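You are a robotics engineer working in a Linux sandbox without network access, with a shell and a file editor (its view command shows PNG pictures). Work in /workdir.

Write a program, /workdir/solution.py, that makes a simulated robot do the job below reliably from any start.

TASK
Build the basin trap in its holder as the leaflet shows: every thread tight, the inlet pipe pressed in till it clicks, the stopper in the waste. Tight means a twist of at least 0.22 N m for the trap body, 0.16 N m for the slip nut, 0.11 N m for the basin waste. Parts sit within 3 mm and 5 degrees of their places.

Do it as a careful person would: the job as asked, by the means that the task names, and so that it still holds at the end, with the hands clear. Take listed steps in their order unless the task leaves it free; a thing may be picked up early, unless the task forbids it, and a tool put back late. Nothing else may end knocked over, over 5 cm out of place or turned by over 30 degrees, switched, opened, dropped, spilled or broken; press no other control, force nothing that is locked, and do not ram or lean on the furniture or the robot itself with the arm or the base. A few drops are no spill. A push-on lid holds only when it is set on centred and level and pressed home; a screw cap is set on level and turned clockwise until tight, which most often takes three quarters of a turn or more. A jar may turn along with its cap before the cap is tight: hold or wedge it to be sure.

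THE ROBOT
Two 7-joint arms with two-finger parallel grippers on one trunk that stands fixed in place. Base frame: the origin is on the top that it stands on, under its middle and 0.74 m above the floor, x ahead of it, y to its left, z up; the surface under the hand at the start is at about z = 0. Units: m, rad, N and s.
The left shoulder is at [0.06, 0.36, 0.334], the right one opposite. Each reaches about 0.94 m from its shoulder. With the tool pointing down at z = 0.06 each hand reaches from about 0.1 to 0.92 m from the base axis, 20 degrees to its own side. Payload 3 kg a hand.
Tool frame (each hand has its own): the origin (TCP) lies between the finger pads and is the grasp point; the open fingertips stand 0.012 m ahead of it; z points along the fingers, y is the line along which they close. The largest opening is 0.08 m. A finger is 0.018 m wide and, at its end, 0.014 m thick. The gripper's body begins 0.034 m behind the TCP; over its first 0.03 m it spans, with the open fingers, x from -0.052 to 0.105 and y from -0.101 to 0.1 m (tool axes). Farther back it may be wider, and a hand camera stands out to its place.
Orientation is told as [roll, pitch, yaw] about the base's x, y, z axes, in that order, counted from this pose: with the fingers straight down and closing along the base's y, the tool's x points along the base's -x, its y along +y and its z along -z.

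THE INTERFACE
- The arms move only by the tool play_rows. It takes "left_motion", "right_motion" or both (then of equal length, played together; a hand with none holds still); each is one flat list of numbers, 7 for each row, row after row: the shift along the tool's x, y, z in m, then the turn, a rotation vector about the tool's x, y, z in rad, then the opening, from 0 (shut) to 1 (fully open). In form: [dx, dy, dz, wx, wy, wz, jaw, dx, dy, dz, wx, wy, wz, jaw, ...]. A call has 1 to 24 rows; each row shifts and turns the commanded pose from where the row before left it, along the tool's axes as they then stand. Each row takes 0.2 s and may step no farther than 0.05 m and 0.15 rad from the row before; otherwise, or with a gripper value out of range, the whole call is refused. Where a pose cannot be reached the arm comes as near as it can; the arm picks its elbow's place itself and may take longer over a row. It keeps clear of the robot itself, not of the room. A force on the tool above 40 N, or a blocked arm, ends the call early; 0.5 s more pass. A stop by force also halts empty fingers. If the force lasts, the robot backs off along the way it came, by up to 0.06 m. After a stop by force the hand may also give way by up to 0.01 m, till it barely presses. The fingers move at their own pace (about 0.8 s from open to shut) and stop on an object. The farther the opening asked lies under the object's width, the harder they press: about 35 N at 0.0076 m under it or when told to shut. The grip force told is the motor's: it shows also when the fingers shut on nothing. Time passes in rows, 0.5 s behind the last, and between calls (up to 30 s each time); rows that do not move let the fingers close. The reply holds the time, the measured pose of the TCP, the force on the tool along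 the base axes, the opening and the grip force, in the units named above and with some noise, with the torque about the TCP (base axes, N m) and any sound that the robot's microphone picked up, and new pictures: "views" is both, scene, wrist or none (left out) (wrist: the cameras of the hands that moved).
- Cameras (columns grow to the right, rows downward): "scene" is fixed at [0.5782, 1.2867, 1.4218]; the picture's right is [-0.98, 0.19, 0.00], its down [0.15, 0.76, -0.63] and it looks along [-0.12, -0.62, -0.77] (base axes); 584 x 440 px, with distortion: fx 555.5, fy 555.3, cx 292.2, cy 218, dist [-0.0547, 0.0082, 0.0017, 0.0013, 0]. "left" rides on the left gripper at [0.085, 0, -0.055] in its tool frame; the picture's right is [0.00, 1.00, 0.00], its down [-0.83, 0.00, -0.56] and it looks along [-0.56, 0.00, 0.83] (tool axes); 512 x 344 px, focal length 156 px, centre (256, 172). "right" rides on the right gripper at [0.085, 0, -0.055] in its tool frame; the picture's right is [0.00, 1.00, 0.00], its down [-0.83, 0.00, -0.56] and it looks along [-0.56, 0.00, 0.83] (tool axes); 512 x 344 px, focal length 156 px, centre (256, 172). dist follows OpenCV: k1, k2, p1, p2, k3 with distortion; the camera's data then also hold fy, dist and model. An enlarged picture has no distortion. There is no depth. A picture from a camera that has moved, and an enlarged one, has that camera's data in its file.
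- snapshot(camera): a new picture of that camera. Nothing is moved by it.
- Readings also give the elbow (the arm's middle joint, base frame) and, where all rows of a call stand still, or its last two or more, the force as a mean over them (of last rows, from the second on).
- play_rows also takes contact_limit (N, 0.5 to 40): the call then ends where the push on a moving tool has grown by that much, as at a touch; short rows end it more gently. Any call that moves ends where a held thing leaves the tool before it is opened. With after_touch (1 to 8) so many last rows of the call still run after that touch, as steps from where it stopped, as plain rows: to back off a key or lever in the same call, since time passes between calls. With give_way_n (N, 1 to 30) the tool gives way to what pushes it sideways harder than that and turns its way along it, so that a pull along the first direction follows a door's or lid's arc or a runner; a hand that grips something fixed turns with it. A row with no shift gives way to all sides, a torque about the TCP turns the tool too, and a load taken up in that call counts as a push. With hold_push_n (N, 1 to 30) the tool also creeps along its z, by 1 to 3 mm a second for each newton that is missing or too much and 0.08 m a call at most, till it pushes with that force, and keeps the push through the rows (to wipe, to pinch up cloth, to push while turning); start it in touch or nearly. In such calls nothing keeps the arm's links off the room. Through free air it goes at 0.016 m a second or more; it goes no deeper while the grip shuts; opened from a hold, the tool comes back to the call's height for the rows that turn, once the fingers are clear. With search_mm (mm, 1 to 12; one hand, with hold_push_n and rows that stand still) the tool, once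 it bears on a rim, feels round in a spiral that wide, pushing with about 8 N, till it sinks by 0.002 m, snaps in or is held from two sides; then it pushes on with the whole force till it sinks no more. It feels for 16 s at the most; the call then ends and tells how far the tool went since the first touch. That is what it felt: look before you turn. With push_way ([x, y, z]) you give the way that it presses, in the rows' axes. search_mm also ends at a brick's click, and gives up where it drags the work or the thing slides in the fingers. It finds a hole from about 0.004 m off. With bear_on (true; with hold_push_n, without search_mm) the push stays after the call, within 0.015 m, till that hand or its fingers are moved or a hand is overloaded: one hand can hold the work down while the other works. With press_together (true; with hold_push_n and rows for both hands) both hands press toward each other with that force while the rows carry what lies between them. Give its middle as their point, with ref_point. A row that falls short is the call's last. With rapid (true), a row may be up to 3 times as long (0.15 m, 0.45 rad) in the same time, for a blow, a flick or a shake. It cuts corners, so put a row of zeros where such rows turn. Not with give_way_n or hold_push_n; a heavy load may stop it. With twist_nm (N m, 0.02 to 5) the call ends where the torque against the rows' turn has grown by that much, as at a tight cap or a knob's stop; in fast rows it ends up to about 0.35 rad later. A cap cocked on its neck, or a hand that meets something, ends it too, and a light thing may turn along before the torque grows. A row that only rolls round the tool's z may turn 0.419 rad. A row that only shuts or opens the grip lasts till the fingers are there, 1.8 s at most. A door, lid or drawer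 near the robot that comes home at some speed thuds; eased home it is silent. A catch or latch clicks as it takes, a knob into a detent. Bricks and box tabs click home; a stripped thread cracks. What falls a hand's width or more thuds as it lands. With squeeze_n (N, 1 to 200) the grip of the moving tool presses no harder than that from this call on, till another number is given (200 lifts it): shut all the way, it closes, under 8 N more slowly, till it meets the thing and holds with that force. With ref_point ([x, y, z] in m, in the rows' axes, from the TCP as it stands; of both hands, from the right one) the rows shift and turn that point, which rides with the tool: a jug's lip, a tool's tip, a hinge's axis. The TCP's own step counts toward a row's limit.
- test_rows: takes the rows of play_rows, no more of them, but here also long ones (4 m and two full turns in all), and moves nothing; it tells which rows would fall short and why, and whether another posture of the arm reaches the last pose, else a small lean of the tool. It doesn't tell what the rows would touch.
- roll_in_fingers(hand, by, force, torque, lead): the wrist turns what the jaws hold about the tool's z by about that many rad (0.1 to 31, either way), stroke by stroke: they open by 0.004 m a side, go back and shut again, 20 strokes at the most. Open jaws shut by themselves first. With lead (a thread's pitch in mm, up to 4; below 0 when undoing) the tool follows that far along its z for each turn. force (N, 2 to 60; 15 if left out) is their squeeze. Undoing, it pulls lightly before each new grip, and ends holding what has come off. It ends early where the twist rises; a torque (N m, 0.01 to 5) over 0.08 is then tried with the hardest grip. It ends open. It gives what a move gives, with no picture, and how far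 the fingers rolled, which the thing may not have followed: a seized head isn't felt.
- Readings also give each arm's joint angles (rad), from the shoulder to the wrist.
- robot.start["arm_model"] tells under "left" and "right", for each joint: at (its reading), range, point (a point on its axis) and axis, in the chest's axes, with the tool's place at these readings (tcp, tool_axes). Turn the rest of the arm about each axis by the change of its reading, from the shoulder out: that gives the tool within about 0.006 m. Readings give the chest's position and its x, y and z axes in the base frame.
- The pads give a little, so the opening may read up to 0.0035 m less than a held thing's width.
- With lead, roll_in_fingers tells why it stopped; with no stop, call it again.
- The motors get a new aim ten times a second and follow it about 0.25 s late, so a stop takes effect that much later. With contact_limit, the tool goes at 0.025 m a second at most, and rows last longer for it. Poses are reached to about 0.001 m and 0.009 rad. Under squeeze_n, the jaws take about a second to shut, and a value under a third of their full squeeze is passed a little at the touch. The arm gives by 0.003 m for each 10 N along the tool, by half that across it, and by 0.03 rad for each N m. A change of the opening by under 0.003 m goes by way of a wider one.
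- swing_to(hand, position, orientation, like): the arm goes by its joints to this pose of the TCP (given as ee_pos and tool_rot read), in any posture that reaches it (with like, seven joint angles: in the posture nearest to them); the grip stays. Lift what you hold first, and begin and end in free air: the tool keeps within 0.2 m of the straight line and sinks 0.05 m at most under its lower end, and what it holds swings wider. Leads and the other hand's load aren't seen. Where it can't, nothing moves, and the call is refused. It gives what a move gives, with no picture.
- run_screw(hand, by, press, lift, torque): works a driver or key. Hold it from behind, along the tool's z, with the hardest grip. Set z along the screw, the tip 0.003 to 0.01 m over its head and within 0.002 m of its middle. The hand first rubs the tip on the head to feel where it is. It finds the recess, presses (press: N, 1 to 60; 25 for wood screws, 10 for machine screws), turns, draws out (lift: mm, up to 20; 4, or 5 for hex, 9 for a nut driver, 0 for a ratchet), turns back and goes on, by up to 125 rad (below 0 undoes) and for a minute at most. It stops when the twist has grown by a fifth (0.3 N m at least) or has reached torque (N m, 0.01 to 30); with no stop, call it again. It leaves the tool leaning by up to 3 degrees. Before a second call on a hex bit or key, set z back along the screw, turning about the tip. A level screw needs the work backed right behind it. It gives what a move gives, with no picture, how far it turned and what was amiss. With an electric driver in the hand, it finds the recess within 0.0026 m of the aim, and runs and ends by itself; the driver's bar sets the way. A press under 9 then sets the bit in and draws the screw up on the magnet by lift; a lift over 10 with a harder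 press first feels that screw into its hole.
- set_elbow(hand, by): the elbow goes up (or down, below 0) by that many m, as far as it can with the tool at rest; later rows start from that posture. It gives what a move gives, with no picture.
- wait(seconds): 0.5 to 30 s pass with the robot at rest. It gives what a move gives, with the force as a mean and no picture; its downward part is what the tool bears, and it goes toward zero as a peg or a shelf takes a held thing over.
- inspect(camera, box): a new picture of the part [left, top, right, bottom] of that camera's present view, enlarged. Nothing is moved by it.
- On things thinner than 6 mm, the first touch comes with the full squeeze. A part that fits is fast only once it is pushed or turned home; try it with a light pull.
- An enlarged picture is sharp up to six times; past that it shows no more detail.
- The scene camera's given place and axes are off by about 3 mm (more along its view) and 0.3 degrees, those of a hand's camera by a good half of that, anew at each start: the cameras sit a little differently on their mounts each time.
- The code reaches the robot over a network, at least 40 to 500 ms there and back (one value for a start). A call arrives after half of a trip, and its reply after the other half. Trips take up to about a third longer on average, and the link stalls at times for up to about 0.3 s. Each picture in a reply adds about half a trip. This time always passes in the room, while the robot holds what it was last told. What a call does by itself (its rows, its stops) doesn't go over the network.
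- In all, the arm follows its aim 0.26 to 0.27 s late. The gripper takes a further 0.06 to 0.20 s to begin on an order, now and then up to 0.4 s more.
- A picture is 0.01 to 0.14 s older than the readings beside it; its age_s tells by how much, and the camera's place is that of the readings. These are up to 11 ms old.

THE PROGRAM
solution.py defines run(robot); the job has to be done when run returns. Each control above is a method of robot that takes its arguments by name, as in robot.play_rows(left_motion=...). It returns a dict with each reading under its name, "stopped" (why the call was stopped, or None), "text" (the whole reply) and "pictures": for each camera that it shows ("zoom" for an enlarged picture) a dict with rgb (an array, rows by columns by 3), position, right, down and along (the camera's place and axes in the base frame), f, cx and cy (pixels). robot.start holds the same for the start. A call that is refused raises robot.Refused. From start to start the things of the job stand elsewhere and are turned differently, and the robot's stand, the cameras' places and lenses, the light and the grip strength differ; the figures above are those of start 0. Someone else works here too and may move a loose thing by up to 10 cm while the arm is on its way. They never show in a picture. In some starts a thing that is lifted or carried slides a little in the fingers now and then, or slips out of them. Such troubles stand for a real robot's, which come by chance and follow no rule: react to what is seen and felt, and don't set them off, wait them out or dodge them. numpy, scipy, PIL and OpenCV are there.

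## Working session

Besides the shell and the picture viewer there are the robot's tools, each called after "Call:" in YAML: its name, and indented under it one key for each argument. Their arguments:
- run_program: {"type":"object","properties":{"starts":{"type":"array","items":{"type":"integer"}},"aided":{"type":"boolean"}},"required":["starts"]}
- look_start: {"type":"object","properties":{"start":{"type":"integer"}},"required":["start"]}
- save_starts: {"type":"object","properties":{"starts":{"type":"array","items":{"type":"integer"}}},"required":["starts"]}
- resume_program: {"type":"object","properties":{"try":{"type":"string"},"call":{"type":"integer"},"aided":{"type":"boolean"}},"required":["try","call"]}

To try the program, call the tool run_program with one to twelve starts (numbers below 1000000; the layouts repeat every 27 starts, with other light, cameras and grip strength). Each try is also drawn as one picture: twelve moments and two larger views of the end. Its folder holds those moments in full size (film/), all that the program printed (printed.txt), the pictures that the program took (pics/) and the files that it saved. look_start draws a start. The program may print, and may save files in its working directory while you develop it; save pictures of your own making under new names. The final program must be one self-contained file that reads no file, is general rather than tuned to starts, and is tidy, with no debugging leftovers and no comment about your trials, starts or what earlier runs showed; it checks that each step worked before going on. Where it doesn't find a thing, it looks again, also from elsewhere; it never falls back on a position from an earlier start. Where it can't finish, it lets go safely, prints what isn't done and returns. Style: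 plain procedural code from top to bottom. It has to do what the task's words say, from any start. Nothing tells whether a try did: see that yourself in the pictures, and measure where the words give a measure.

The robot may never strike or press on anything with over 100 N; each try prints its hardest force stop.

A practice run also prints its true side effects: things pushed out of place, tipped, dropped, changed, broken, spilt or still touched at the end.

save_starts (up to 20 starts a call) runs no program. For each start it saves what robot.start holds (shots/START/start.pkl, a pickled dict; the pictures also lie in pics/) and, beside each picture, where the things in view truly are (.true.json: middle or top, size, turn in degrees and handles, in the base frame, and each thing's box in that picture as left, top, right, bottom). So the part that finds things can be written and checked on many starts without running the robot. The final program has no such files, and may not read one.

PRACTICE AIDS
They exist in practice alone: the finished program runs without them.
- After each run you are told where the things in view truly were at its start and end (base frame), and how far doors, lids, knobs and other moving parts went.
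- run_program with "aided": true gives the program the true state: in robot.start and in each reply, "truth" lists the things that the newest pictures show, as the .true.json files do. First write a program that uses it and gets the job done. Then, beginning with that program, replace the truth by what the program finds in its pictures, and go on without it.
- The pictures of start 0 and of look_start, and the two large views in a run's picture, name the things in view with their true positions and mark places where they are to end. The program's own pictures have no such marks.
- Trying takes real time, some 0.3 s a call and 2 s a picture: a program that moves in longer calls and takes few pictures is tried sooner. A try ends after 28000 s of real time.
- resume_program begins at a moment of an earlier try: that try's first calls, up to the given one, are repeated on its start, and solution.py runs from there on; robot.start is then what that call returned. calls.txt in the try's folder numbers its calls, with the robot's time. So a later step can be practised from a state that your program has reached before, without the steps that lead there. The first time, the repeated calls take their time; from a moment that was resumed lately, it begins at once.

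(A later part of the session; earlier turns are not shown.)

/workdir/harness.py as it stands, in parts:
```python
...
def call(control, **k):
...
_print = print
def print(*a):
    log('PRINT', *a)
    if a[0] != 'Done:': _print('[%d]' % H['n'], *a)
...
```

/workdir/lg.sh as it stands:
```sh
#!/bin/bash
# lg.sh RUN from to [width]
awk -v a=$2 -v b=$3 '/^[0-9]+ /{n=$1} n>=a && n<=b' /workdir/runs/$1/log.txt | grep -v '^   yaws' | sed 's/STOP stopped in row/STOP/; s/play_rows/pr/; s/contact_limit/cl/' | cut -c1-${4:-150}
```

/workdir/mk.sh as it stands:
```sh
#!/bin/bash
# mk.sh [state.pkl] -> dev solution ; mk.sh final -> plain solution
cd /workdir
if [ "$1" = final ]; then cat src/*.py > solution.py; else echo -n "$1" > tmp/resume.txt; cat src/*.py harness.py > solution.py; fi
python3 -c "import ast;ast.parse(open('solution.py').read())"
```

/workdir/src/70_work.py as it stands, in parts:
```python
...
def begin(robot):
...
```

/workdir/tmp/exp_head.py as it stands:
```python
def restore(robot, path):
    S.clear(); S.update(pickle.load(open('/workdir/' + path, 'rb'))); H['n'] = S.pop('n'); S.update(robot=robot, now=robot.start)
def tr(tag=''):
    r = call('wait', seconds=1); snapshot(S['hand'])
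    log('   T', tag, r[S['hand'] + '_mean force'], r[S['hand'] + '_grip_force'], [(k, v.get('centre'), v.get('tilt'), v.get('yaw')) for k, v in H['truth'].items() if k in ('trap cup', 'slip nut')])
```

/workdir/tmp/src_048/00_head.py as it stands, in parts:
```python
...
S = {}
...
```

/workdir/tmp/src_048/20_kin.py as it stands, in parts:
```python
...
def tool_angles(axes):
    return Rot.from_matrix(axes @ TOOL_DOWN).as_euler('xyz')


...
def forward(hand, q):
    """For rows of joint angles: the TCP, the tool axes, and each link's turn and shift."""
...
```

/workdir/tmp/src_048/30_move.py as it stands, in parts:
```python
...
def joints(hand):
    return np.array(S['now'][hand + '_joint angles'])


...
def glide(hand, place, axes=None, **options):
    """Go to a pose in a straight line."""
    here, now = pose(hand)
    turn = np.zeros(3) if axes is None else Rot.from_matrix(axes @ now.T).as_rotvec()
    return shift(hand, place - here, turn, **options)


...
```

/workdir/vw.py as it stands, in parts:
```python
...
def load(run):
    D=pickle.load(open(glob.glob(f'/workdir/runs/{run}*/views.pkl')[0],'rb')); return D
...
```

```bash
cd /workdir; ./lg.sh 057_start9 260 290 200 | grep -v "wait\|swing"; echo; ./lg.sh 057_start12 149 172 200 | grep -v "wait\|swing"
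```

```text
260 t=408.1 pr l  x2 d=[17.2 -3.3  2.9] w=-0.00 jaw=0.080 -> [0.3406 0.0493 0.2025] op=0.0800 F=[1.3, 0.0, -1.1]   
PRINT Trying again: thrown trap body
261 t=409.2 pr l  x2 d=[0. 0. 0.] w=0.00 jaw=0.080 -> [0.3404 0.0493 0.2023] op=0.0800 F=[0.1, -0.2, -0.9]   
== secure left trap body
262 t=-1.0 inspect l {'box': [166, 93, 341, 211]}  pic#45   
   fit trap body q=0.55 foot [0.3459 0.0547 0.0544] moved [ 7.1  3.2 -4.1] tilt=0.322 err_mm=[-67.3 280.3  66.4] 
   tipped trap body q=0.52 mid [0.3658 0.056  0.1004] tilt 20
   turn trap body q=0.33 yaw=1.2 true -19.0
   on_trap trap body 0.009932053382080365
   TRUE 262 trap body 0.0099 tilt 19 {'centre': [0.426, -0.23, 0.026], 'tilt': 94}
265 t=424.0 pr l  x2 d=[0. 0. 0.] w=0.00 jaw=0.064 -> [0.3461 0.0546 0.1682] op=0.0638 F=[0.3, 0.3, 0.8]   
266 t=424.9 pr l  x1 d=[ 0.   0.  -0.2] w=0.00 jaw=0.064 -> [0.3462 0.0546 0.1694] op=0.0638 F=[-0.2, -0.1, 0.0]   
267 t=-1.0 inspect l {'box': [152, 99, 357, 237]}  pic#46   
   fit trap body q=0.37 foot [0.3446 0.0518 0.0542] moved [-0.3 -2.3  0.2] tilt=0.294 err_mm=[-68.6 277.4  66.2] 
   tipped trap body q=0.40 mid [0.329  0.0642 0.0981] tilt 78
   on_trap trap body None
   TRUE 267 trap body None tilt 19 {'centre': [0.426, -0.23, 0.026], 'tilt': 94}
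268 t=436.9 pr l  x7 d=[0. 0. 0.] w=-0.90 jaw=0.064 -> [0.3462 0.0546 0.168 ] op=0.0638 F=[0.2, 0.9, -0.4]   
269 t=-1.0 inspect l {'box': [152, 100, 357, 237]}  pic#47   
   fit trap body q=0.28 foot [0.3505 0.0586 0.0544] moved [ 3.1  2.  -5.6] tilt=0.298 err_mm=[-62.7 284.2  66.4] 
   tipped trap body q=0.79 mid [0.3566 0.0666 0.0834] tilt 92
   turn trap body q=0.58 yaw=132.1 true -19.0
   on_trap trap body 0.06038126485943392
   TRUE 269 trap body 0.0604 tilt 92 {'centre': [0.426, -0.23, 0.026], 'tilt': 94}
270 t=451.6 pr l {'cl': 6} x7 d=[47.2 13.5 66.2] w=0.90 jaw=0.064 -> [0.3957 0.0675 0.1023] op=0.0638 F=[-0.4, -0.3, 0.0]   
271 t=452.8 pr l {'cl': 6} x1 d=[-0.   1.1 13.4] w=-0.01 jaw=0.064 -> [0.3954 0.0651 0.0884] op=0.0638 F=[-0.1, -0.1, 0.3]   
272 t=453.9 pr l {'cl': 6} x1 d=[ 0.2 -1.3  6.5] w=0.00 jaw=0.064 -> [0.3961 0.0668 0.0819] op=0.0638 F=[0.1, -0.2, -0.8]   
273 t=455.5 pr l {'squeeze_n': 30} x2 d=[0. 0. 0.] w=0.00 jaw=0.000 -> [0.3962 0.0666 0.0819] op=0.0000 F=[-0.3, 0.3, -0.5]   
PRINT Trying again: the trap body is not home
274 t=457.2 pr l  x2 d=[0. 0. 0.] w=0.00 jaw=0.064 -> [0.3962 0.0666 0.0818] op=0.0634 F=[-0.5, 0.4, 1.2]   
275 t=458.4 pr l  x3 d=[  0.1  -0.1 -72.6] w=0.00 jaw=0.064 -> [0.3954 0.0668 0.1545] op=0.0634 F=[-0.4, -1.0, -0.2]   
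== secure left trap body
276 t=-1.0 inspect l {'box': [185, 155, 365, 276]}  pic#48   
   fit trap body q=0.22 foot [0.339  0.0507 0.0593] moved [ 0.3  0.2 -0.2] tilt=0.004 err_mm=[-74.2 276.3  71.3] 
   tipped trap body q=0.43 mid [0.3319 0.0659 0.0971] tilt 93
   on_trap trap body None
   TRUE 276 trap body None tilt 92 {'centre': [0.426, -0.23, 0.026], 'tilt': 94}
277 t=469.7 pr l  x7 d=[0. 0. 0.] w=-0.90 jaw=0.064 -> [0.3964 0.0669 0.1547] op=0.0634 F=[0.7, 0.0, -0.9]   
278 t=-1.0 inspect l {'box': [124, 149, 309, 273]}  pic#49   
   fit trap body q=0.31 foot [0.3392 0.0517 0.0598] moved [-0.1  0.2 -0.2] tilt=0.002 err_mm=[-74.  277.3  71.8] 
   tipped trap body q=0.51 mid [0.3225 0.0422 0.0916] tilt 95
   on_trap trap body None
   TRUE 278 trap body None tilt 92 {'centre': [0.426, -0.23, 0.026], 'tilt': 94}
PRINT Trying again: the trap body is not on the trap
279 t=480.4 pr l  x2 d=[0. 0. 0.] w=0.00 jaw=0.064 -> [0.3964 0.0669 0.1547] op=0.0634 F=[0.4, 0.2, 1.1]   
283 t=-1.0 snapshot l   pic#50   
284 t=-1.0 inspect l {'box': [143, 15, 368, 166]}  pic#51   
285 t=-1.0 inspect l {'box': [33, 0, 190, 105]}  pic#52   
   fallen trap body q=0.37 mid [ 0.4076 -0.2313  0.0337] axis [ 0.45  0.77 -0.44] TRUE {'centre': [0.426, -0.23, 0.026], 'size': [0.086, 0.059, 0.074], 'yaw': -19.0, 'tilt': 94, 'foot_top_z': [-0.012,
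286 t=-1.0 inspect l {'box': [22, 25, 160, 118]}  pic#53   
   fallen trap body q=0.29 mid [ 0.4318 -0.2381  0.0329] axis [ 0.86 -0.21 -0.47] TRUE {'centre': [0.426, -0.23, 0.026], 'size': [0.086, 0.059, 0.074], 'yaw': -19.0, 'tilt': 94, 'foot_top_z': [-0.012,
287 t=-1.0 inspect l {'box': [0, 0, 202, 136]}  pic#54   
   fallen trap body q=0.21 mid [ 0.3179 -0.2315  0.0326] axis [ 0.66 -0.59 -0.46] TRUE {'centre': [0.426, -0.23, 0.026], 'size': [0.086, 0.059, 0.074], 'yaw': -19.0, 'tilt': 94, 'foot_top_z': [-0.012,
288 t=-1.0 inspect l {'box': [336, 0, 512, 117]}  pic#55   
   fallen trap body q=0.15 mid [0.0647 0.2811 0.0281] axis [-1.   -0.   -0.07] TRUE {'centre': [0.426, -0.23, 0.026], 'size': [0.086, 0.059, 0.074], 'yaw': -19.0, 'tilt': 94, 'foot_top_z': [-0.012, 0.
   NOT found trap body [ 0.4132 -0.2256 -0.012 ]

149 t=192.2 pr r  x2 d=[-10.3   0.6   1.2] w=-0.00 jaw=0.080 -> [0.2768 0.0766 0.197 ] op=0.0800 F=[-1.2, -0.5, -0.2]   
PRINT Trying again: thrown trap body
150 t=193.2 pr r  x2 d=[0. 0. 0.] w=0.00 jaw=0.080 -> [0.277  0.0764 0.1971] op=0.0800 F=[-1.0, 0.0, -0.4]   
== secure right trap body
151 t=-1.0 inspect r {'box': [166, 95, 345, 215]}  pic#31   
   fit trap body q=0.50 foot [0.2811 0.0727 0.0549] moved [ 6.9 -6.9 -0.6] tilt=0.315 err_mm=[ 86.2 108.2  79.9] 
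   tipped trap body q=0.45 mid [0.2834 0.0619 0.1019] tilt 37
   turn trap body q=0.28 yaw=-14.6 true 15.0
   on_trap trap body 0.01023257172145225
   TRUE 151 trap body 0.0102 tilt 18 {'centre': [0.208, -0.032, 0.032], 'tilt': 124}
154 t=208.3 pr r  x2 d=[0. 0. 0.] w=0.00 jaw=0.064 -> [0.2809 0.0724 0.1689] op=0.0641 F=[0.0, -0.7, -0.8]   
155 t=209.2 pr r  x1 d=[-0. -0. -0.] w=0.00 jaw=0.064 -> [0.2809 0.0724 0.1689] op=0.0641 F=[0.5, 0.1, 0.3]   
156 t=-1.0 inspect r {'box': [150, 96, 361, 238]}  pic#32   
   fit trap body q=0.42 foot [0.2799 0.0746 0.0549] moved [ 0.8 -0.1 -9.1] tilt=0.297 err_mm=[ 84.9 110.1  79.9] 
   tipped trap body q=0.45 mid [0.2896 0.0548 0.0966] tilt 35
   turn trap body q=0.37 yaw=154.2 true 15.0
   on_trap trap body 0.009699958571447512
   TRUE 156 trap body 0.0097 tilt 17 {'centre': [0.208, -0.032, 0.032], 'tilt': 124}
157 t=222.2 pr r {'cl': 6} x1 d=[20.3 -0.5 21.4] w=0.00 jaw=0.064 -> [0.2955 0.0578 0.1466] op=0.0641 F=[0.4, 0.4, 0.0]   
158 t=223.3 pr r {'cl': 6} x1 d=[-0.3 -0.6 12.1] w=-0.01 jaw=0.064 -> [0.297  0.0596 0.1349] op=0.0641 F=[-0.7, -0.7, -0.1]   
159 t=224.3 pr r {'cl': 6} x1 d=[-0.2  1.6  7.4] w=0.00 jaw=0.064 -> [0.2956 0.0582 0.1276] op=0.0641 F=[0.6, 0.3, 0.2]   
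160 t=226.1 pr r {'squeeze_n': 30} x2 d=[0. 0. 0.] w=0.00 jaw=0.000 -> [0.2956 0.0581 0.1275] op=0.0000 F=[-0.7, 0.2, 0.3]   
PRINT Trying again: the trap body is not home
161 t=227.8 pr r  x2 d=[0. 0. 0.] w=0.00 jaw=0.064 -> [0.2956 0.0581 0.1274] op=0.0634 F=[-0.4, -0.2, 0.0]   
162 t=228.9 pr r  x2 d=[ -0.1  -0.1 -41.5] w=0.00 jaw=0.064 -> [0.2958 0.0571 0.1675] op=0.0634 F=[0.5, -0.8, 0.3]   
== secure right trap body
163 t=229.8 pr r  x1 d=[-0.  -0.  -1.4] w=0.00 jaw=0.064 -> [0.2954 0.0581 0.1696] op=0.0634 F=[0.7, 0.2, 0.4]   
164 t=-1.0 inspect r {'box': [160, 120, 351, 249]}  pic#33   
   fit trap body q=0.29 foot [0.278  0.0727 0.0527] moved [0.1 0.  0.2] tilt=0.008 err_mm=[ 83.  108.2  77.7] 
   tipped trap body q=0.43 mid [0.2784 0.0673 0.0981] tilt 64
   on_trap trap body None
   TRUE 164 trap body None tilt 17 {'centre': [0.208, -0.032, 0.032], 'tilt': 124}
165 t=242.2 pr r  x7 d=[0. 0. 0.] w=0.90 jaw=0.064 -> [0.2954 0.059  0.1715] op=0.0634 F=[0.9, 1.0, -0.9]   
166 t=-1.0 inspect r {'box': [180, 111, 376, 242]}  pic#34   
   fit trap body q=0.29 foot [0.2762 0.0699 0.0546] moved [-4.7 -3.7  3.6] tilt=0.291 err_mm=[ 81.2 105.4  79.6] 
   tipped trap body q=0.41 mid [0.2721 0.0957 0.0928] tilt 80
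   on_trap trap body None
   TRUE 166 trap body None tilt 17 {'centre': [0.208, -0.032, 0.032], 'tilt': 124}
PRINT Trying again: the trap body is not on the trap
167 t=254.0 pr r  x2 d=[0. 0. 0.] w=0.00 jaw=0.064 -> [0.2953 0.0588 0.1714] op=0.0634 F=[0.1, 0.4, -0.6]   
170 t=-1.0 snapshot r   pic#35   
171 t=-1.0 inspect r {'box': [142, 13, 370, 166]}  pic#36   
172 t=-1.0 inspect r {'box': [250, 26, 389, 119]}  pic#37   
   fallen trap body q=0.75 mid [ 0.195  -0.037   0.0328] axis [ 0.02 -0.86 -0.52] TRUE {'centre': [0.208, -0.032, 0.032], 'size': [0.086, 0.059, 0.074], 'yaw': 15.0, 'tilt': 124, 'foot_top_z': [-0.025
   turn trap body q=0.69 yaw=16.0 true 15.0
PRINT Trying again: no arm can reach the trap body
```

```bash
cd /workdir; cat src/20_kin.py
```

```text
# ---------------------------------------------------------------- geometry of the robot

# Balls that fill the right arm (the left is its mirror image): link, place from the shoulder at zero angles, radius.
LINK_BALLS = np.array([
    [1, 0, 0, -.17, .06], [1, 0, -.01, -.11, .062], [1, 0, -.045, -.055, .06], [1, 0, -.07, 0, .062],
    [2, 0, 0, 0, .06], [2, 0, .07, 0, .062], [2, 0, .045, .055, .06], [2, 0, .01, .11, .062], [2, 0, 0, .17, .06],
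    [3, 0, 0, .22, .058], [3, .035, .03, .27, .056], [3, .0825, .055, .316, .058],
    [4, .0825, -.055, .316, .058], [4, .04, -.03, .365, .056], [4, 0, 0, .415, .058],
    [5, 0, 0, .47, .058], [5, 0, .04, .525, .052], [5, 0, .072, .585, .042], [5, 0, .085, .64, .042],
    [5, 0, .075, .7, .056], [6, 0, 0, .7, .054], [6, -.045, 0, .695, .05], [6, -.088, 0, .66, .05],
    [6, -.088, 0, .715, .047], [7, -.088, 0, .76, .046], [7, -.088, 0, .79, .046]])
# Balls that fill the gripper's body and its camera, in the tool frame.
HAND_BALLS = np.array(
    [[0, y, -.058, .025] for y in np.linspace(-.075, .075, 7)]
    + [[0, y, -.088, .031] for y in np.linspace(-.072, .072, 5)]
    + [[0, y, z, r] for y, z, r in ((-.088, -.048, .016), (.088, -.048, .016), (-.06, -.125, .03), (.06, -.125, .03))]
    + [[-.036, y, z, .02] for y in (-.014, .014) for z in (-.058, -.08)]
    + [[.09, 0, -.062, .022], [.06, 0, -.08, .014]])
# Balls that fill the feet of both arms and the mast between them, in the base frame.
STAND_BALLS = np.array(
    [[x, side * .36 + y, z, r] for side in (1, -1)
     for x, y, z, r in ((.06, 0, .03, .072), (.06, 0, .1, .066), (-.02, 0, .05, .084), (.01, .06, .01, .034),
                        (.01, -.06, .01, .034), (.06, 0, .18, .064))]
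    + [[0, 0, .025, .056], [0, 0, .07, .042]]
    + [[x, y, .1, .018] for x in (-.09, -.05, .02, .045, .068) for y in (-.014, .014)]
    + [[-.226 * (z - .11), 0, z, .028] for z in np.arange(.13, 1.1, .04)])
SHOULDERS = np.array([[.06, .36, .33], [.06, -.36, .33]])
# The robot's own control keeps an arm out of a cylinder round each foot (radius, top), and this far from the other.
FOOT_GUARD, ARM_GAP = (0.108, 0.19), 0.024


def unit(v):
    return v / np.linalg.norm(v, axis=-1, keepdims=True)


def heading(angle):
    return np.stack([np.cos(angle), np.sin(angle), 0 * angle], -1)


def bearing(vector):
    return np.arctan2(vector[..., 1], vector[..., 0])


def wrap(angle, period=2 * np.pi):
    return (angle + period / 2) % period - period / 2


def turned(vector):
    return Rot.from_rotvec(vector).as_matrix()


def tool_axes(yaw, pitch=0.0, roll=0.0):
    """Tool axes for the angles as the robot tells them."""
    return Rot.from_euler('xyz', np.stack(np.broadcast_arrays(roll, pitch, yaw), -1)).as_matrix() @ TOOL_DOWN


def tool_angles(axes):
    return Rot.from_matrix(axes @ TOOL_DOWN).as_euler('xyz')


def load_arm(start, hand):
    """The arm's joints and tool in the base frame with all angles at zero."""
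    model = start['arm_model'][hand]
    turn, shift, points, axes = np.eye(3), np.array(start['chest position'], float), [], []
    for point, axis, angle in zip(np.array(model['point']), unit(np.array(model['axis'])), model['at']):
        points.append(turn @ point + shift)
        axes.append(turn @ axis)
        back = turned(-angle * axis)
        shift, turn = shift + turn @ (point - back @ point), turn @ back
    mirror = [1, -1 if hand == 'left' else 1, 1]
    return dict(points=np.array(points), axes=np.array(axes), range=np.array(model['range']),
                cross=np.array([np.cross(np.eye(3), axis) for axis in axes]),
                tcp=turn @ model['tcp'] + shift, tool=turn @ np.array(model['tool_axes']).T,
                balls=LINK_BALLS[:, 1:4] * mirror + points[0])


def forward(hand, q):
    """For rows of joint angles: the TCP, the tool axes, and each link's turn and shift."""
    arm, q = S['arm'][hand], np.atleast_2d(q)
    turn, shift, turns, shifts = np.eye(3)[None], np.zeros((1, 3)), [], []
    for i, (k, point) in enumerate(zip(arm['cross'], arm['points'])):
        angle = q[:, i, None, None]
        step = np.eye(3) + np.sin(angle) * k + (1 - np.cos(angle)) * (k @ k)
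        shift, turn = shift + (turn @ (point - step @ point)[..., None])[..., 0], turn @ step
        turns.append(turn)
        shifts.append(shift)
    return turn @ arm['tcp'] + shift, turn @ arm['tool'], np.stack(turns, 1), np.stack(shifts, 1)


def inverse(hand, place, axes, q, rounds=30, margin=0.05):
    """Joint angles near the rows of q that reach the poses, and which of them do."""
    arm, q = S['arm'][hand], np.array(np.atleast_2d(q), float)
    low, high = arm['range'][:, 0] + margin, arm['range'][:, 1] - margin
    for left in range(rounds, -1, -1):
        q = np.clip(q, low, high)
        tcp, tool, turns, shifts = forward(hand, q)
        error = np.hstack([place - tcp, 0.3 * Rot.from_matrix(axes @ tool.transpose(0, 2, 1)).as_rotvec()])
        done = np.linalg.norm(error, axis=1) < 5e-4
        if left == 0 or done.all():
            return q, done
        axis = np.einsum('nkij,kj->nki', turns, arm['axes'])
        lever = tcp[:, None] - np.einsum('nkij,kj->nki', turns, arm['points']) - shifts
        jacobian = np.concatenate([np.cross(axis, lever), 0.3 * axis], 2)
        for _ in range(2):
            square = jacobian.transpose(0, 2, 1) @ jacobian + 4e-4 * np.eye(6)
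            step = (jacobian @ np.linalg.solve(square, error[..., None]))[..., 0]
            jacobian = jacobian * ~((q <= low) & (step < 0) | (q >= high) & (step > 0))[..., None]
        q = q + step * np.minimum(1, 0.5 / (np.abs(step).max(1, keepdims=True) + 1e-9))


def postures(hand, place, axes, tries=6):
    """Several elbow-up postures for each pose: the index of the pose and the joint angles."""
    arm, side = S['arm'][hand], -1 if hand == 'left' else 1
    axes = axes.reshape(-1, 3, 3)
    index = np.repeat(np.arange(len(axes)), tries)
    place, axes = np.broadcast_to(place, (len(axes), 3))[index], axes[index]
    wrist = place - 0.2 * axes[:, :, 2] - arm['points'][0]
    swing, reach, yaw = bearing(wrist), np.hypot(wrist[:, 0], wrist[:, 1]), bearing(axes[:, :, 1]) - np.pi / 2
    middle = arm['range'][6].mean()
    q = np.tile([0., 0., 0., 0., 0., 1., 0.], (len(index), 1))
    q[:, 0], q[:, 1], q[:, 3] = side * swing, 2.2 * reach - 0.9, 3.6 - 3 * reach
    q[:, 6] = middle + wrap(side * (swing - yaw) - middle)
    scatter = S['random'].normal(size=q.shape) * [.7, .5, .7, .1, .7, .3, .5]
    scatter[::tries] = 0
    q, done = inverse(hand, place, axes, q + scatter)
    return index[done], q[done]


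def awkwardness(hand, q):
    """How far postures are from an upright elbow with room left in every joint."""
    limits = S['arm'][hand]['range']
    room = np.minimum(q - limits[:, 0], limits[:, 1] - q)
    elbow = robot_balls(hand, q, 0)[0][:, 11:13, 2].mean(1)
    return (0.25 * (q[:, 2] ** 2 + q[:, 4] ** 2) + 12 * (np.maximum(0.3 - room, 0) ** 2).sum(1)
            + 8 * np.maximum(0.5 - elbow, 0) + 3 * np.maximum(0.95 - q[:, 3], 0))


def robot_balls(hand, q, opening, load=()):
    """Middles and radii of the balls that fill an arm, its gripper, its fingers and its load."""
    tcp, tool, turns, shifts = forward(hand, q)
    link = LINK_BALLS[:, 0].astype(int) - 1
    fingers = [[0, side * (opening / 2 + y), z, r] for side in (1, -1)
               for y, z, r in ((.006, .001, .011), (.012, -.02, .014))]
    local = np.vstack([HAND_BALLS, fingers, *load])
    middles = np.concatenate([np.einsum('nbij,bj->nbi', turns[:, link], S['arm'][hand]['balls']) + shifts[:, link],
                              np.einsum('nij,bj->nbi', tool, local[:, :3]) + tcp[:, None]], 1)
    return middles, np.concatenate([LINK_BALLS[:, 4], local[:, 3]])


def ball_gap(middles, radii, others, other_radii):
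    """The least gap, for each row, between two sets of balls."""
    square = ((middles ** 2).sum(-1)[..., None] + (others ** 2).sum(-1)[..., None, :]
              - 2 * middles @ np.swapaxes(others, -1, -2))
    return (np.sqrt(np.maximum(square, 0)) - radii[:, None] - other_radii).min((1, 2))


def cylinder_gap(middles, radii, x, y, radius, top):
    """The least gap, for each row, between balls and an upright cylinder."""
    out, over = np.hypot(middles[..., 0] - x, middles[..., 1] - y) - radius, middles[..., 2] - top
    return (np.hypot(np.maximum(out, 0), np.maximum(over, 0)) + np.minimum(np.maximum(out, over), 0) - radii).min(1)


def clearance(hand, q, opening, load=(), skip=(), alone=False):
    """The least gap, for each posture, to the robot itself, the room and the things not in skip."""
    middles, radii = robot_balls(hand, q, opening, load)
    body, other = slice(len(LINK_BALLS), len(LINK_BALLS) + len(HAND_BALLS)), other_hand(hand)
    theirs, their_radii = robot_balls(other, joints(other), FULL_OPENING, S['load'][other])
    if alone:
        theirs, their_radii = SHOULDERS[None, [HANDS.index(other)]], np.array([0.058])
    gaps = [2 * (ball_gap(middles, radii, theirs[0], their_radii) - ARM_GAP),
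            ball_gap(middles[:, 19:], radii[19:], middles[:, :9], radii[:9]) - 0.01,
            2 * ((middles[:, 9:body.stop, 2] - radii[9:body.stop]).min(1) - 0.005)]
    gaps += [3 * (np.abs(middles[:, body] - barred).max((1, 2)) - 0.012) for barred in S['barred']]
    middles, radii = middles[:, 9:], radii[9:]
    gaps.append(ball_gap(middles, radii, STAND_BALLS[:, :3], STAND_BALLS[:, 3]) - 0.005)
    gaps += [3 * cylinder_gap(middles, radii, x, y, *FOOT_GUARD) for x, y, _ in SHOULDERS]
    gaps += [cylinder_gap(middles, radii, *cylinder) for name, cylinder in obstacles() if name not in skip]
    gaps += [((middles @ planes[:, :3].T - planes[:, 3]).max(-1) - radii).min(1) for planes in S['solids'].values()]
    return np.min(gaps, 0)


def other_hand(hand):
    return HANDS[1 - HANDS.index(hand)]
```

```bash
cd /workdir; grep -h REFUSED runs/*/log.txt | sed -E 's/([0-9]\.[0-9]{3})[0-9]+/\1/g' | cut -c1-260; grep -l REFUSED runs/*/log.txt; cat tmp/dbg.py; ls runs/057_start6 | tr '\n' ' '; python3 - <<'EOF'
import pickle,numpy as np
np.set_printoptions(suppress=True,precision=3)
d=pickle.load(open('/workdir/runs/057_start6/views.pkl','rb'))
print(d['arm']['left']['range'].T)
for n,v,s in d['views'][-7:]: print(n, v['readings']['left_joint angles'])
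EOF
```

```text
80 swing_to REFUSED it found no way there; nothing moved
81 swing_to REFUSED it found no way there; nothing moved
82 swing_to REFUSED it found no way there; nothing moved
83 swing_to REFUSED it found no way there; nothing moved
84 swing_to REFUSED it found no way there; nothing moved
85 swing_to REFUSED it found no way there; nothing moved
105 swing_to REFUSED it found no way there; nothing moved {'hand': 'left', 'position': [0.362, 0.651, 0.171], 'orientation': [-0.205, -0.484, 1.005], 'like': [-1.075, -0.059, 0.517, 2.674, 1.854, 0.013, -1.447]}
151 swing_to REFUSED it found no way there; nothing moved {'hand': 'left', 'position': [0.394, 0.627, 0.195], 'orientation': [-0.341, -0.429, 1.333], 'like': [-0.864, -0.101, 0.445, 2.695, 1.674, -0.068, -0.843]}
151 swing_to REFUSED it found no way there; nothing moved {'hand': 'left', 'position': [0.378, 0.646, 0.209], 'orientation': [-0.408, -0.410, 1.575], 'like': [-0.981, -0.137, 0.526, 2.704, 1.670, -0.097, -0.648]}
152 swing_to REFUSED it found no way there; nothing moved {'hand': 'left', 'position': [0.287, 0.684, 0.150], 'orientation': [-0.270, -0.327, 1.660], 'like': [-1.215, -0.013, 0.537, 2.736, 1.653, -0.103, -0.736]}
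153 swing_to REFUSED it found no way there; nothing moved {'hand': 'left', 'position': [0.342, 0.698, 0.193], 'orientation': [-0.381, -0.392, 1.779], 'like': [-1.180, -0.027, 0.593, 2.641, 1.662, -0.180, -0.590]}
154 swing_to REFUSED it found no way there; nothing moved {'hand': 'left', 'position': [0.300, 0.698, 0.188], 'orientation': [-0.304, -0.425, 1.596], 'like': [-1.205, -0.111, 0.529, 2.731, 1.652, -0.082, -0.807]}
155 swing_to REFUSED it found no way there; nothing moved {'hand': 'left', 'position': [0.320, 0.690, 0.157], 'orientation': [-0.289, -0.354, 1.642], 'like': [-1.215, 0.037, 0.585, 2.650, 1.720, -0.150, -0.800]}
157 swing_to REFUSED it found no way there; nothing moved {'hand': 'left', 'position': [0.243, 0.791, 0.352], 'orientation': [-0.021, -0.888, 1.264], 'like': [-1.069, -0.356, 0.191, 2.687, 1.385, -0.227, -1.088]}
runs/034_start6/log.txt
runs/053_start6/log.txt
runs/057_start6/log.txt
import sys,glob
src=''.join(open(f).read() for f in sorted(glob.glob('/workdir/src/*.py')))+open('/workdir/mock.py').read().split('for N in map')[0]
exec(src)
def setup(n):
    global N,M
    N=n; M=Mock(n); M.line=''; begin(M); survey()
def why(hand,q,opening,skip=(),load=(),alone=True):
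    middles, radii = robot_balls(hand, q, opening, load); body=slice(len(LINK_BALLS), len(LINK_BALLS) + len(HAND_BALLS)); other=other_hand(hand)
    theirs, their_radii = robot_balls(other, joints(other), FULL_OPENING, S['load'][other])
    if alone: theirs, their_radii = SHOULDERS[None, [HANDS.index(other)]], np.array([0.058])
    g=dict(other=2 * (ball_gap(middles, radii, theirs[0], their_radii) - ARM_GAP),self=ball_gap(middles[:, 19:], radii[19:], middles[:, :9], radii[:9]) - 0.01,table=2 * ((middles[:, 9:body.stop, 2] - radii[9:body.stop]).min(1) - 0.005))
    middles, radii = middles[:, 9:], radii[9:]
    g['stand']=ball_gap(middles, radii, STAND_BALLS[:, :3], STAND_BALLS[:, 3]) - 0.005
    g['guard']=np.min([3 * cylinder_gap(middles, radii, x, y, *FOOT_GUARD) for x, y, _ in SHOULDERS],0)
    for name,c in obstacles():
        if name not in skip: g[name]=np.minimum(g.get(name,1),cylinder_gap(middles, radii, *c))
    for k,planes in S['solids'].items(): g[k]=((middles @ planes[:, :3].T - planes[:, 3]).max(-1) - radii).min(1)
    return g
def table(name,lean=0,yaws=YAWS,skip=()):
    t=S['things'][name]; axes=tool_axes(yaws)@turned([0,lean,0]); grip=STEPS[name]['grip']+finger_depth(axes[0])-FINGERTIP
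    for hand in HANDS:
        idx,q=postures(hand,t['foot']+grip*UP,axes)
        if not len(q): _p(hand,'no IK'); continue
        g=why(hand,q,wide_opening(name),[name,*skip]); m=np.min(list(g.values()),0); aw=awkwardness(hand,q); out=[]
        for i in sorted(set(idx)):
            j=np.where(idx==i)[0]; j=j[np.argmax(m[j]-.001*aw[j])]; k=min(g,key=lambda k:g[k][j]); out.append((m[j],f'{np.degrees(yaws[i]):.0f}:{k}={m[j]*1000:.0f} aw{aw[j]:.1f}'))
        _p(name,t['foot'],lean,hand,[o for _,o in sorted(out)[::-1][:4]])
calls.txt film film.png log.txt pics printed.txt solution.py state_106_secure_trap_cup.pkl state_108_build_in_hair_catcher.pkl state_151_after_hair_catcher.pkl state_151_put_on_hair_catcher.pkl state_152_after_hair_catcher.pkl state_153_after_hair_catcher.pkl state_154_after_hair_catcher.pkl state_41_build_in_trap_cup.pkl state_61_after_trap_cup.pkl state_61_secure_trap_cup.pkl state_71_after_trap_cup.pkl state_93_put_on_trap_cup.pkl views.pkl [[-2.862 -1.728 -2.862  0.105 -2.862 -0.576 -3.648]
 [ 2.862  1.728  2.862  3.037  2.862  3.124  2.077]]
130 [-0.949, 0.428, -0.016, 2.3, 0.079, 1.67, 0.03]
145 [-1.56, 0.209, 0.764, 2.606, 2.77, -0.412, 0.321]
152 [-1.314, 0.045, 0.716, 2.658, 2.204, -0.257, -0.239]
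153 [-1.314, 0.045, 0.716, 2.658, 2.204, -0.257, -0.239]
154 [-1.314, 0.045, 0.716, 2.658, 2.204, -0.257, -0.239]
155 [-1.314, 0.045, 0.716, 2.658, 2.204, -0.257, -0.239]
156 [-1.314, 0.045, 0.716, 2.658, 2.204, -0.257, -0.239]
```

```bash
cd /workdir; cat > tmp/exp.py <<'EOF'
def sw(hand, q):
    tcp, tool = forward(hand, q)[:2]
    try:
        r = call('swing_to', hand=hand, position=tcp[0].tolist(), orientation=tool_angles(tool[0]).tolist(), like=list(map(float, q)))
        return '%.2f' % np.abs(joints(hand) - q).max() + ('S' if r['stopped'] else '')
    except S['robot'].Refused as e:
        return 'REF '
def experiment(robot, path):
    begin(robot); hand = 'left'
    for q in np.linspace(joints(hand), [-1.1, -0.4, 0.3, 2.6, 0.6, 0.6, -0.8], 3)[1:]: sw(hand, q)
    k = 1
    for q2, q4, q7, q6s in ((-0.4, 2.65, -0.8, (0.5, 0.2, 0.0, -0.2, -0.4)), (-0.4, 2.65, 0.6, (-0.2,)), (-0.4, 2.0, -0.8, (-0.2, 0.1)), (0.3, 1.5, -0.8, (-0.2, 0.1))):
        for q6 in q6s:
            out = []
            for q5 in np.arange(0.9, 2.5, 0.25)[::k]:
                out.append(sw(hand, np.array([-1.1, q2, 0.3, q4, q5, q6, q7])))
            _print(q2, q4, q7, 'q6', q6, out[::k]); k = -k
EOF
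./mk.sh
```

```text
(no output)
```

Call:
run_program:
  starts: [6]
  aided: true

```text
start 6: the program ran to its end; ended at 92 s after 72 calls; force stops 0; side effects: none; picture: runs/058_start6/film.png
truly, at the start (base frame, m): trap cup middle [0.455, 0.194, 0.026], turned 44.0 degrees; hair catcher middle [0.086, 0.241, 0.026], turned -72.0 degrees; cup seal middle [0.317, 0.426, 0.02], turned -105.0 degrees; dip pipe middle [0.289, -0.094, 0.055], turned 32.0 degrees; neck seal middle [0.299, 0.354, 0.021], turned -105.0 degrees; waste washer middle [0.281, 0.286, 0.02], turned -105.0 degrees; waste stopper middle [0.34, 0.03, 0.014], turned 95.0 degrees; trap body middle [0.431, 0.561, 0.037], turned 75.0 degrees; slip nut middle [0.185, 0.174, 0.012], turned -122.0 degrees; inlet pipe middle [0.473, 0.009, 0.024], turned 90.0 degrees; basin waste middle [0.107, 0.078, 0.019], turned -122.0 degrees; seal board middle [0.3, 0.358, 0.009], turned -105.0 degrees; trap leaflet middle [0.651, 0.222, 0.133], turned -81.0 degrees
truly, at the end (base frame, m): trap cup middle [0.455, 0.194, 0.026], turned 44.0 degrees; hair catcher middle [0.086, 0.241, 0.026], turned -72.0 degrees; cup seal middle [0.317, 0.426, 0.02], turned -105.0 degrees; dip pipe middle [0.289, -0.094, 0.055], turned 32.0 degrees; neck seal middle [0.299, 0.354, 0.021], turned -105.0 degrees; waste washer middle [0.281, 0.286, 0.02], turned -105.0 degrees; waste stopper middle [0.34, 0.03, 0.014], turned 95.0 degrees; trap body middle [0.431, 0.561, 0.037], turned 75.0 degrees; slip nut middle [0.185, 0.174, 0.012], turned -122.0 degrees; inlet pipe middle [0.473, 0.009, 0.024], turned 90.0 degrees; basin waste middle [0.107, 0.078, 0.019], turned -122.0 degrees
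-0.4 2.65 -0.8 q6 0.5 ['0.08', '0.08', '0.05', '0.04', '0.06', '0.03', '0.02']
-0.4 2.65 -0.8 q6 0.2 ['0.03', '0.03', '0.02', '0.04', '0.03', '0.03', '0.02']
-0.4 2.65 -0.8 q6 0.0 ['0.04', '0.06', '0.01', '0.03', '0.02', '0.03', '0.04']
-0.4 2.65 -0.8 q6 -0.2 ['0.09', '0.04', '0.04', '0.22', '0.13', '0.02', '0.09']
-0.4 2.65 -0.8 q6 -0.4 ['0.03', '0.01', '0.01', '0.05', '0.04', '0.04', '0.02']
-0.4 2.65 0.6 q6 -0.2 ['0.01', '0.17', '0.04', '0.08', '0.11', '0.00', '0.12']
-0.4 2.0 -0.8 q6 -0.2 ['0.19', '0.09', '0.21', '0.09', '0.08', '0.21', '0.13']
-0.4 2.0 -0.8 q6 0.1 ['0.03', '0.01', '0.06', '0.04', '0.03', '0.01', '0.02']
0.3 1.5 -0.8 q6 -0.2 ['0.05', '0.08', '0.02', '0.07', '0.08', '0.12', '0.09']
0.3 1.5 -0.8 q6 0.1 ['0.02', '0.03', '0.03', '0.02', '0.03', '0.03', '0.02']
calls 72 time 91.8
```

```bash
cd /workdir; cat tmp/exp_head.py > tmp/exp.py; cat >> tmp/exp.py <<'EOF'

def sw(hand, q):
    tcp, tool = forward(hand, q)[:2]
    try:
        r = call('swing_to', hand=hand, position=tcp[0].tolist(), orientation=tool_angles(tool[0]).tolist(), like=list(map(float, q)))
        return '%.2f' % np.abs(joints(hand) - q).max() + ('S' if r['stopped'] else '')
    except S['robot'].Refused as e:
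        return 'REF '
def experiment(robot, path):
    restore(robot, path); hand = 'left'; call('wait', seconds=0.5); q0 = joints(hand)
    for goal in ([-0.864, -0.101, 0.445, 2.695, 1.674, -0.068, -0.843], [-1.215, -0.013, 0.537, 2.736, 1.653, -0.103, -0.736], [-1.180, -0.027, 0.593, 2.641, 1.662, -0.180, -0.590]):
        goal = np.array(goal)
        for fr in ([1], [0.5, 1], [0.25, 0.5, 0.75, 1], [1.5], [2]):
            out = [sw(hand, q0 + f * (goal - q0)) for f in fr]
            _print(fr, out, 'back', sw(hand, q0))
        tcp, tool = forward(hand, goal)[:2]
        glide(hand, tcp[0], tool[0]); _print('glide', np.round(joints(hand) - goal, 2), sw(hand, goal), sw(hand, q0 + 2 * (goal - q0)), 'back', sw(hand, q0))
EOF
./mk.sh runs/057_start6/state_151_after_hair_catcher.pkl; sed -n 150,154p runs/057_start6/calls.txt | cut -c1-150
```

```text
150 227.7 s play_rows
151 229.7 s swing_to
152 230.3 s inspect
153 231.5 s inspect
154 232.6 s inspect
```

Call:
resume_program:
  try: "057_start6"
  call: 151
  aided: true

```text
start 6: the program ran to its end; ended at 254 s after 20 calls; force stops 0; side effects: none; picture: runs/059_start6/film.png
truly, at the start (base frame, m): trap cup middle [0.455, 0.194, 0.026], turned 44.0 degrees; hair catcher middle [0.086, 0.241, 0.026], turned -72.0 degrees; cup seal middle [0.317, 0.426, 0.02], turned -105.0 degrees; dip pipe middle [0.289, -0.094, 0.055], turned 32.0 degrees; neck seal middle [0.299, 0.354, 0.021], turned -105.0 degrees; waste washer middle [0.281, 0.286, 0.02], turned -105.0 degrees; waste stopper middle [0.34, 0.03, 0.014], turned 95.0 degrees; trap body middle [0.431, 0.561, 0.037], turned 75.0 degrees; slip nut middle [0.185, 0.174, 0.012], turned -122.0 degrees; inlet pipe middle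 [0.473, 0.009, 0.024], turned 90.0 degrees; basin waste middle [0.107, 0.078, 0.019], turned -122.0 degrees; seal board middle [0.3, 0.358, 0.009], turned -105.0 degrees; trap leaflet middle [0.651, 0.222, 0.133], turned -81.0 degrees
truly, at the end (base frame, m): trap cup middle [0.34, 0.15, 0.036], turned -91.0 degrees; hair catcher middle [0.349, 0.765, 0.026], turned -71.0 degrees; cup seal middle [0.317, 0.426, 0.02], turned -105.0 degrees; dip pipe middle [0.289, -0.094, 0.055], turned 32.0 degrees; neck seal middle [0.299, 0.354, 0.021], turned -105.0 degrees; waste washer middle [0.281, 0.286, 0.02], turned -105.0 degrees; waste stopper middle [0.34, 0.03, 0.014], turned 95.0 degrees; trap body middle [0.431, 0.561, 0.037], turned 75.0 degrees; slip nut middle [0.185, 0.174, 0.012], turned -122.0 degrees; inlet pipe middle [0.473, 0.009, 0.024], turned 90.0 degrees; basin waste middle [0.107, 0.078, 0.019], turned -122.0 degrees; seal board middle [0.3, 0.358, 0.009], turned -105.0 degrees
[1] ['REF '] back 0.01
[0.5, 1] ['0.15', '0.02'] back REF 
[0.25, 0.5, 0.75, 1] ['0.30', '0.22', '0.13', '0.04'] back REF 
[1.5] ['0.03'] back REF 
[2] ['0.03'] back REF 
glide [ 0.47  0.01 -0.48 -0.   -0.02 -0.04 -0.01] 0.07 0.02 back REF 
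Traceback (most recent call last):
  File "solution.py", line 2201, in run
    exec(open('/workdir/tmp/exp.py').read(), globals()); experiment(robot, path)
                                                         ~~~~~~~~~~^^^^^^^^^^^^^
  File "<string>", line 19, in experiment
  File "<string>", line 10, in sw
  File "solution.py", line 2102, in call
    r = _call(control, **k)
  File "solution.py", line 308, in call
    raise Missing('the %s slipped from the fingers' % S['held'])
<run_path>.Missing: the hair catcher slipped from the fingers

calls 165 time 254.4
```

```bash
cd /workdir; cat tmp/fall.py; echo ------; cat tmp/fall2.py; echo -----; cat mock.py; nproc
```

```text
import glob,sys
src=''.join(open(f).read() for f in sorted(glob.glob('/workdir/src/*.py')))+open('/workdir/mock.py').read().split('for N in map')[0]
exec(src)
def setup(n,upto):
    global M,N
    N=n; M=Mock(n); M.line=''; M.dropped=set(); begin(M); survey()
    for nm in STEPS:
        if nm==upto: break
        S['things'][nm]=dict(foot=np.append(S['holder'][:2],STEPS[nm]['seat']),axes=turned(UP*bearing(S['table'][3]))); S['built'].append(nm)
def drop(name,R):
    here=S['things'].pop(name)['foot']; t=min(PARTS[name]['lying'] or [0]) if name!='trap cup' or R.random()<.5 else np.pi/2
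    share=R.uniform(-1,1); here=here*[1,1,0]+max(share,0)*(np.append(S['holder'][:2],0)-here*[1,1,0])
    for _ in range(500):
        mid=here+R.normal(size=3)*[.05,.05,0]
        if min([np.hypot(mid[0]-x,mid[1]-y)-r for nm,(x,y,r,_) in obstacles()]+[np.hypot(mid[0]-x,mid[1]-y)-.1 for x,y,_ in SHOULDERS])>max(PARTS[name]['radius'],PARTS[name]['height']/2): break
    ax=turned(R.uniform(0,7)*UP)@turned([0,t,0]); f=mid-ax[:,2]*PARTS[name]['height']/2; f[2]=foot_height(name,ax); S['things'][name]=dict(foot=f,axes=ax); S['fallen'].add(name); return mid
if __name__=='__main__':
    ok=tot=0
    for n in map(int,sys.argv[1:]):
        R=np.random.default_rng(n); line=''
        for name in STEPS:
            if name in SEALS: continue
            setup(n,name); mid=drop(name,R); tot+=1
            try: p=plan_grasp(name); ok+=1; line+=f" {p['cost']:.0f}"
            except Trouble:
                near=min((np.hypot(mid[0]-x,mid[1]-y),nm,top) for nm,(x,y,r,top) in obstacles() if nm!=name and top>.03)
                line+=f" [{name.split()[-1]} {mid[:2].round(2)} y{np.degrees(bearing(S['things'][name]['axes'][:,2])):.0f} {near[1].split()[-1]}{near[0]:.2f}]"
        _p(n,line,flush=True)
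    _p(ok,tot)
------
exec(open('/workdir/tmp/fall.py').read().split("if __name__")[0])
import cProfile,pstats
for n in map(int,sys.argv[2:]):
    R=np.random.default_rng(n); name=sys.argv[1]; setup(n,name); drop(name,R); M.name=name; S['socket']=dict.fromkeys(HANDS,np.append(S['holder'][:2],0)); t0=time.time()
    try: _b(name)
    except Trouble as e: M.line+=' FAIL'
    _p(n,M.line,M.notes[-2:],'cpu %.0f'%(time.time()-t0),flush=True)
-----
import os,sys,pickle,json,time,traceback
np.set_printoptions(suppress=True,precision=3,linewidth=200)
def truth_of(n):
    d={}
    for c in ('scene','left','right'):
        for o in json.load(open(f'/workdir/shots/{n}/pics/000_{c}.true.json'))['things']: d[o['name']]=o
    return d
HOLD=json.load(open('/workdir/tmp/holders_all.json'))
class Mock:
    class Refused(Exception): pass
    def __init__(s,n):
        s.start=pickle.load(open(f'/workdir/shots/{n}/start.pkl','rb')); s.r={k:v for k,v in s.start.items() if k not in('pictures','arm_model')}; s.t=0; s.rolled=0; s.name=None; s.notes=[]
    def setq(s,h,q):
        p,R=forward(h,q)[:2]; s.r[h+'_joint angles']=list(q); s.r[h+'_ee_pos']=list(p[0]); s.r[h+'_tool_rot']=list(tool_angles(R[0]))
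    def reply(s,**k): return {**s.r,'stopped':None,'time':s.t,'heard':'snap','text':'',**k}
    def wait(s,seconds): s.t+=seconds; return s.reply()
    def set_elbow(s,**k): return s.reply()
    def swing_to(s,hand,position,orientation,like):
        s.t+=0.8+np.abs(np.array(like)-s.r[hand+'_joint angles'])[:6].max()*2.7; s.setq(hand,np.array(like)); return s.reply()
    def roll_in_fingers(s,hand,by,**k):
        s.t+=by*3.5; s.rolled+=by; s.r[hand+'_opening']=0.07
        return s.reply(**{'fingers rolled':by},stopped='torque asked' if s.rolled>12 and s.name!='basin waste' else None)
    def play_rows(s,left_motion=None,right_motion=None,**k):
        for h,m in (('left',left_motion),('right',right_motion)):
            if m is None: continue
            m=np.reshape(m,(-1,7)); assert len(m)<=24; q=np.array(s.r[h+'_joint angles']); p,R=(a[0] for a in forward(h,q)[:2]); s.t+=0.6+0.2*len(m)
            if 'hold_push_n' in k and S['held'] and S['held'] not in SEALS and np.linalg.norm(p[:2]-S['holder'][:2])<.03: p=p+UP*(STEPS[s.name]['rest']-held_pose(h)['foot'][2])
            for r in m:
                assert np.linalg.norm(r[:3])<=.05 and np.linalg.norm(r[3:6])<=.15,r
                p=p+R@r[:3]; R=R@turned(r[3:6]); q,ok=inverse(h,p,R,q,margin=0.01); q=q[0]
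                if not ok[0]: s.notes.append(f'{s.name}: short {h}')
                g=clearance(h,q,s.r[h+'_opening'],(),S['built']+[s.name,'holder','board']+['outlet']*(s.name=='trap body'))[0] if S['table'] is not None else 1
                if g<(-0.002 if s.name!='basin waste' else -0.025): s.notes.append(f'{s.name}: gap {h} {g:.3f}')
            s.setq(h,q); s.r[h+'_opening']=m[-1,6]*.08 if m[-1,6] else (.0315 if abs(R[2,2])<.2 else STEPS[s.name]['width'])
        return s.reply(stopped='torque grew' if 'twist_nm' in k else None)
def survey():
    call('play_rows', **{hand + '_motion': [0, 0, (pose(hand)[0][2] - 0.44) / 6, 0, 0, 0, 1] * 6 for hand in HANDS})
    for hand,(place,yaw) in SURVEY_POSES.items(): glide(hand,np.array(place),tool_axes(yaw),stride=.045)
    T=truth_of(N); S['holder']=np.array(HOLD[str(N)]); b=T.get('seal board') or dict(centre=(np.array(T['cup seal']['centre'])*.48+np.array(T['waste washer']['centre'])*.52),yaw=np.degrees(bearing(np.array(T['waste washer']['centre'])-T['cup seal']['centre']))); S['board']=np.array([*b['centre'][:2],np.radians(b['yaw'])]); L=T['trap leaflet']
    c=np.array([*L['centre'][:2],0]); ex=heading(np.radians(L['yaw'])); ey=np.cross(UP,ex); nn=unit(-ey*0.265+UP*0.125)
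    S['solids']['leaflet']=np.array([[*ex,ex@c+.21],[*-ex,-ex@c+.21],[*ey,ey@c+.1],[*UP,.265],[*nn,nn@(c-ey*.0965)]])
    sides=heading(S['holder'][2]-np.pi/2+np.arange(4)*np.pi/2); S['table']=np.column_stack([sides,sides[:,:2]@S['holder'][:2]+[.49,.65,.41,.6]]); S['solids']['wall']=-S['table'][:1]
    S['things']={k:dict(foot=np.array([*t['centre'][:2],t['foot_top_z'][0]])-(k=='trap body')*0.0135*heading(np.radians(t['yaw'])),axes=turned(UP*np.radians(t['yaw']))) for k,t in T.items() if k in PARTS}
    for k in STEPS:
        if k not in S['things']: S['things'][k]=dict(foot=np.array([.3,.6-.1*len(S['things'])%3*.1,0]),axes=np.eye(3)); M.notes.append('no truth '+k)
def close_up(*a): return None
def fit(views,name,foot,axes,*a): return foot,axes,np.zeros(6),.8
def fit_or_seek(view,name,guesses,*a,**k): return *guesses[0],np.zeros(6),.8
def fit_fallen(view,name,middle,reach,known): return (*known[0],.8)
def seek(views,name,foot,*a): return foot,.8
def seen_lines(*a): return np.zeros((99,3)),None
def best_turn(*a): return .8
def ring_high_side(*a): return None
def measure_on_trap(hand,name): t=S['things'][name]; t['foot']=np.append(t['foot'][:2],STEPS[name]['seat']); t['axes']=turned(UP*bearing(S['table'][3])); return 0
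_b=build_in; _g=plan_grasp; _s=plan_steadying
def build_in(name): M.name=name; M.rolled=0; _b(name)
def plan_grasp(name):
    p=_g(name); M.line+=f" {p['hand'][0]}{p['cost']:.1f}"+('L%d'%round(10*np.arccos(-p['axes'][2,2])) if p['axes'][2,2]>-.99 else ''); return p
def plan_steadying():
    p=_s(); M.line+=f" [{p['side']['hand'][0]}{p['side']['index']*15} {p['cost']:.1f}]"; return p
FALL=os.environ.get('F'); _po=put_on; _sd=plan_set_down
def plan_set_down(hand):
    p=_sd(hand); M.line+=f"/t{np.degrees(p['tilt']):.0f}c{p['cost']:.0f}"; return p
def put_on(hand,name):
    if FALL and name not in M.dropped:
        M.dropped.add(name); R=np.random.default_rng(N*20+len(M.dropped)); here=held_pose(hand)['foot']; del S['things'][name]; S['held']=None; S['load'][hand]=(); let_go(hand,.08)
        t=(PARTS[name]['lying'] or [0])[R.integers(max(len(PARTS[name]['lying']),1))] if R.random()<.8 or name in SEALS else np.pi
        if name in('trap body','dip pipe') and t<3: t=min(PARTS[name]['lying'])
        for _ in range(200):
            mid=here*[1,1,0]+R.normal(size=3)*[.05,.05,0]
            if min(np.hypot(mid[0]-x,mid[1]-y)-r for _,(x,y,r,_) in obstacles())>max(PARTS[name]['radius'],PARTS[name]['height']/2): break
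        ax=turned(R.uniform(0,7)*UP)@turned([0,t,0]); f=mid-ax[:,2]*PARTS[name]['height']/2; f[2]=foot_height(name,ax); S['things'][name]=dict(foot=f,axes=ax); S['fallen'].add(name)
        M.line+=f" <{name.split()[-1]}{np.degrees(t):.0f}>"; raise Trouble('')
    _po(hand,name)
_t=travel
def travel(hand,goal):
    try: _t(hand,goal)
    except Trouble as e:
        if DEBUG:
            st=joints(hand); _p('FAIL',hand,'start',st,'goal',goal,'tcp',forward(hand,st)[0],forward(hand,goal)[0]); way=np.linspace(st,goal,15); _p(clearance(hand,way,.08,S['load'][hand]),clearance(hand,way,.08,S['load'][hand],alone=True),forward(hand,way)[0][:,2]); _p('other',joints(other_hand(hand)),pose(other_hand(hand))[0]); sys.exit()
        raise
import os; DEBUG=os.environ.get('D')
_p=print
def print(*a):
    if a[0]!='Done:' and str(a[-1]): M.notes.append(M.name+' '+' '.join(map(str,a)) if M.name else str(a))
for N in map(int,sys.argv[1:]):
    M=Mock(N); M.dropped=set(); M.line=''; t0=time.time()
    try: run(M)
    except Exception: traceback.print_exc()
    _p(N,f't={M.t:.0f} cpu={time.time()-t0:.0f}',M.line,list(dict.fromkeys(M.notes))[:5],flush=True)
2
```

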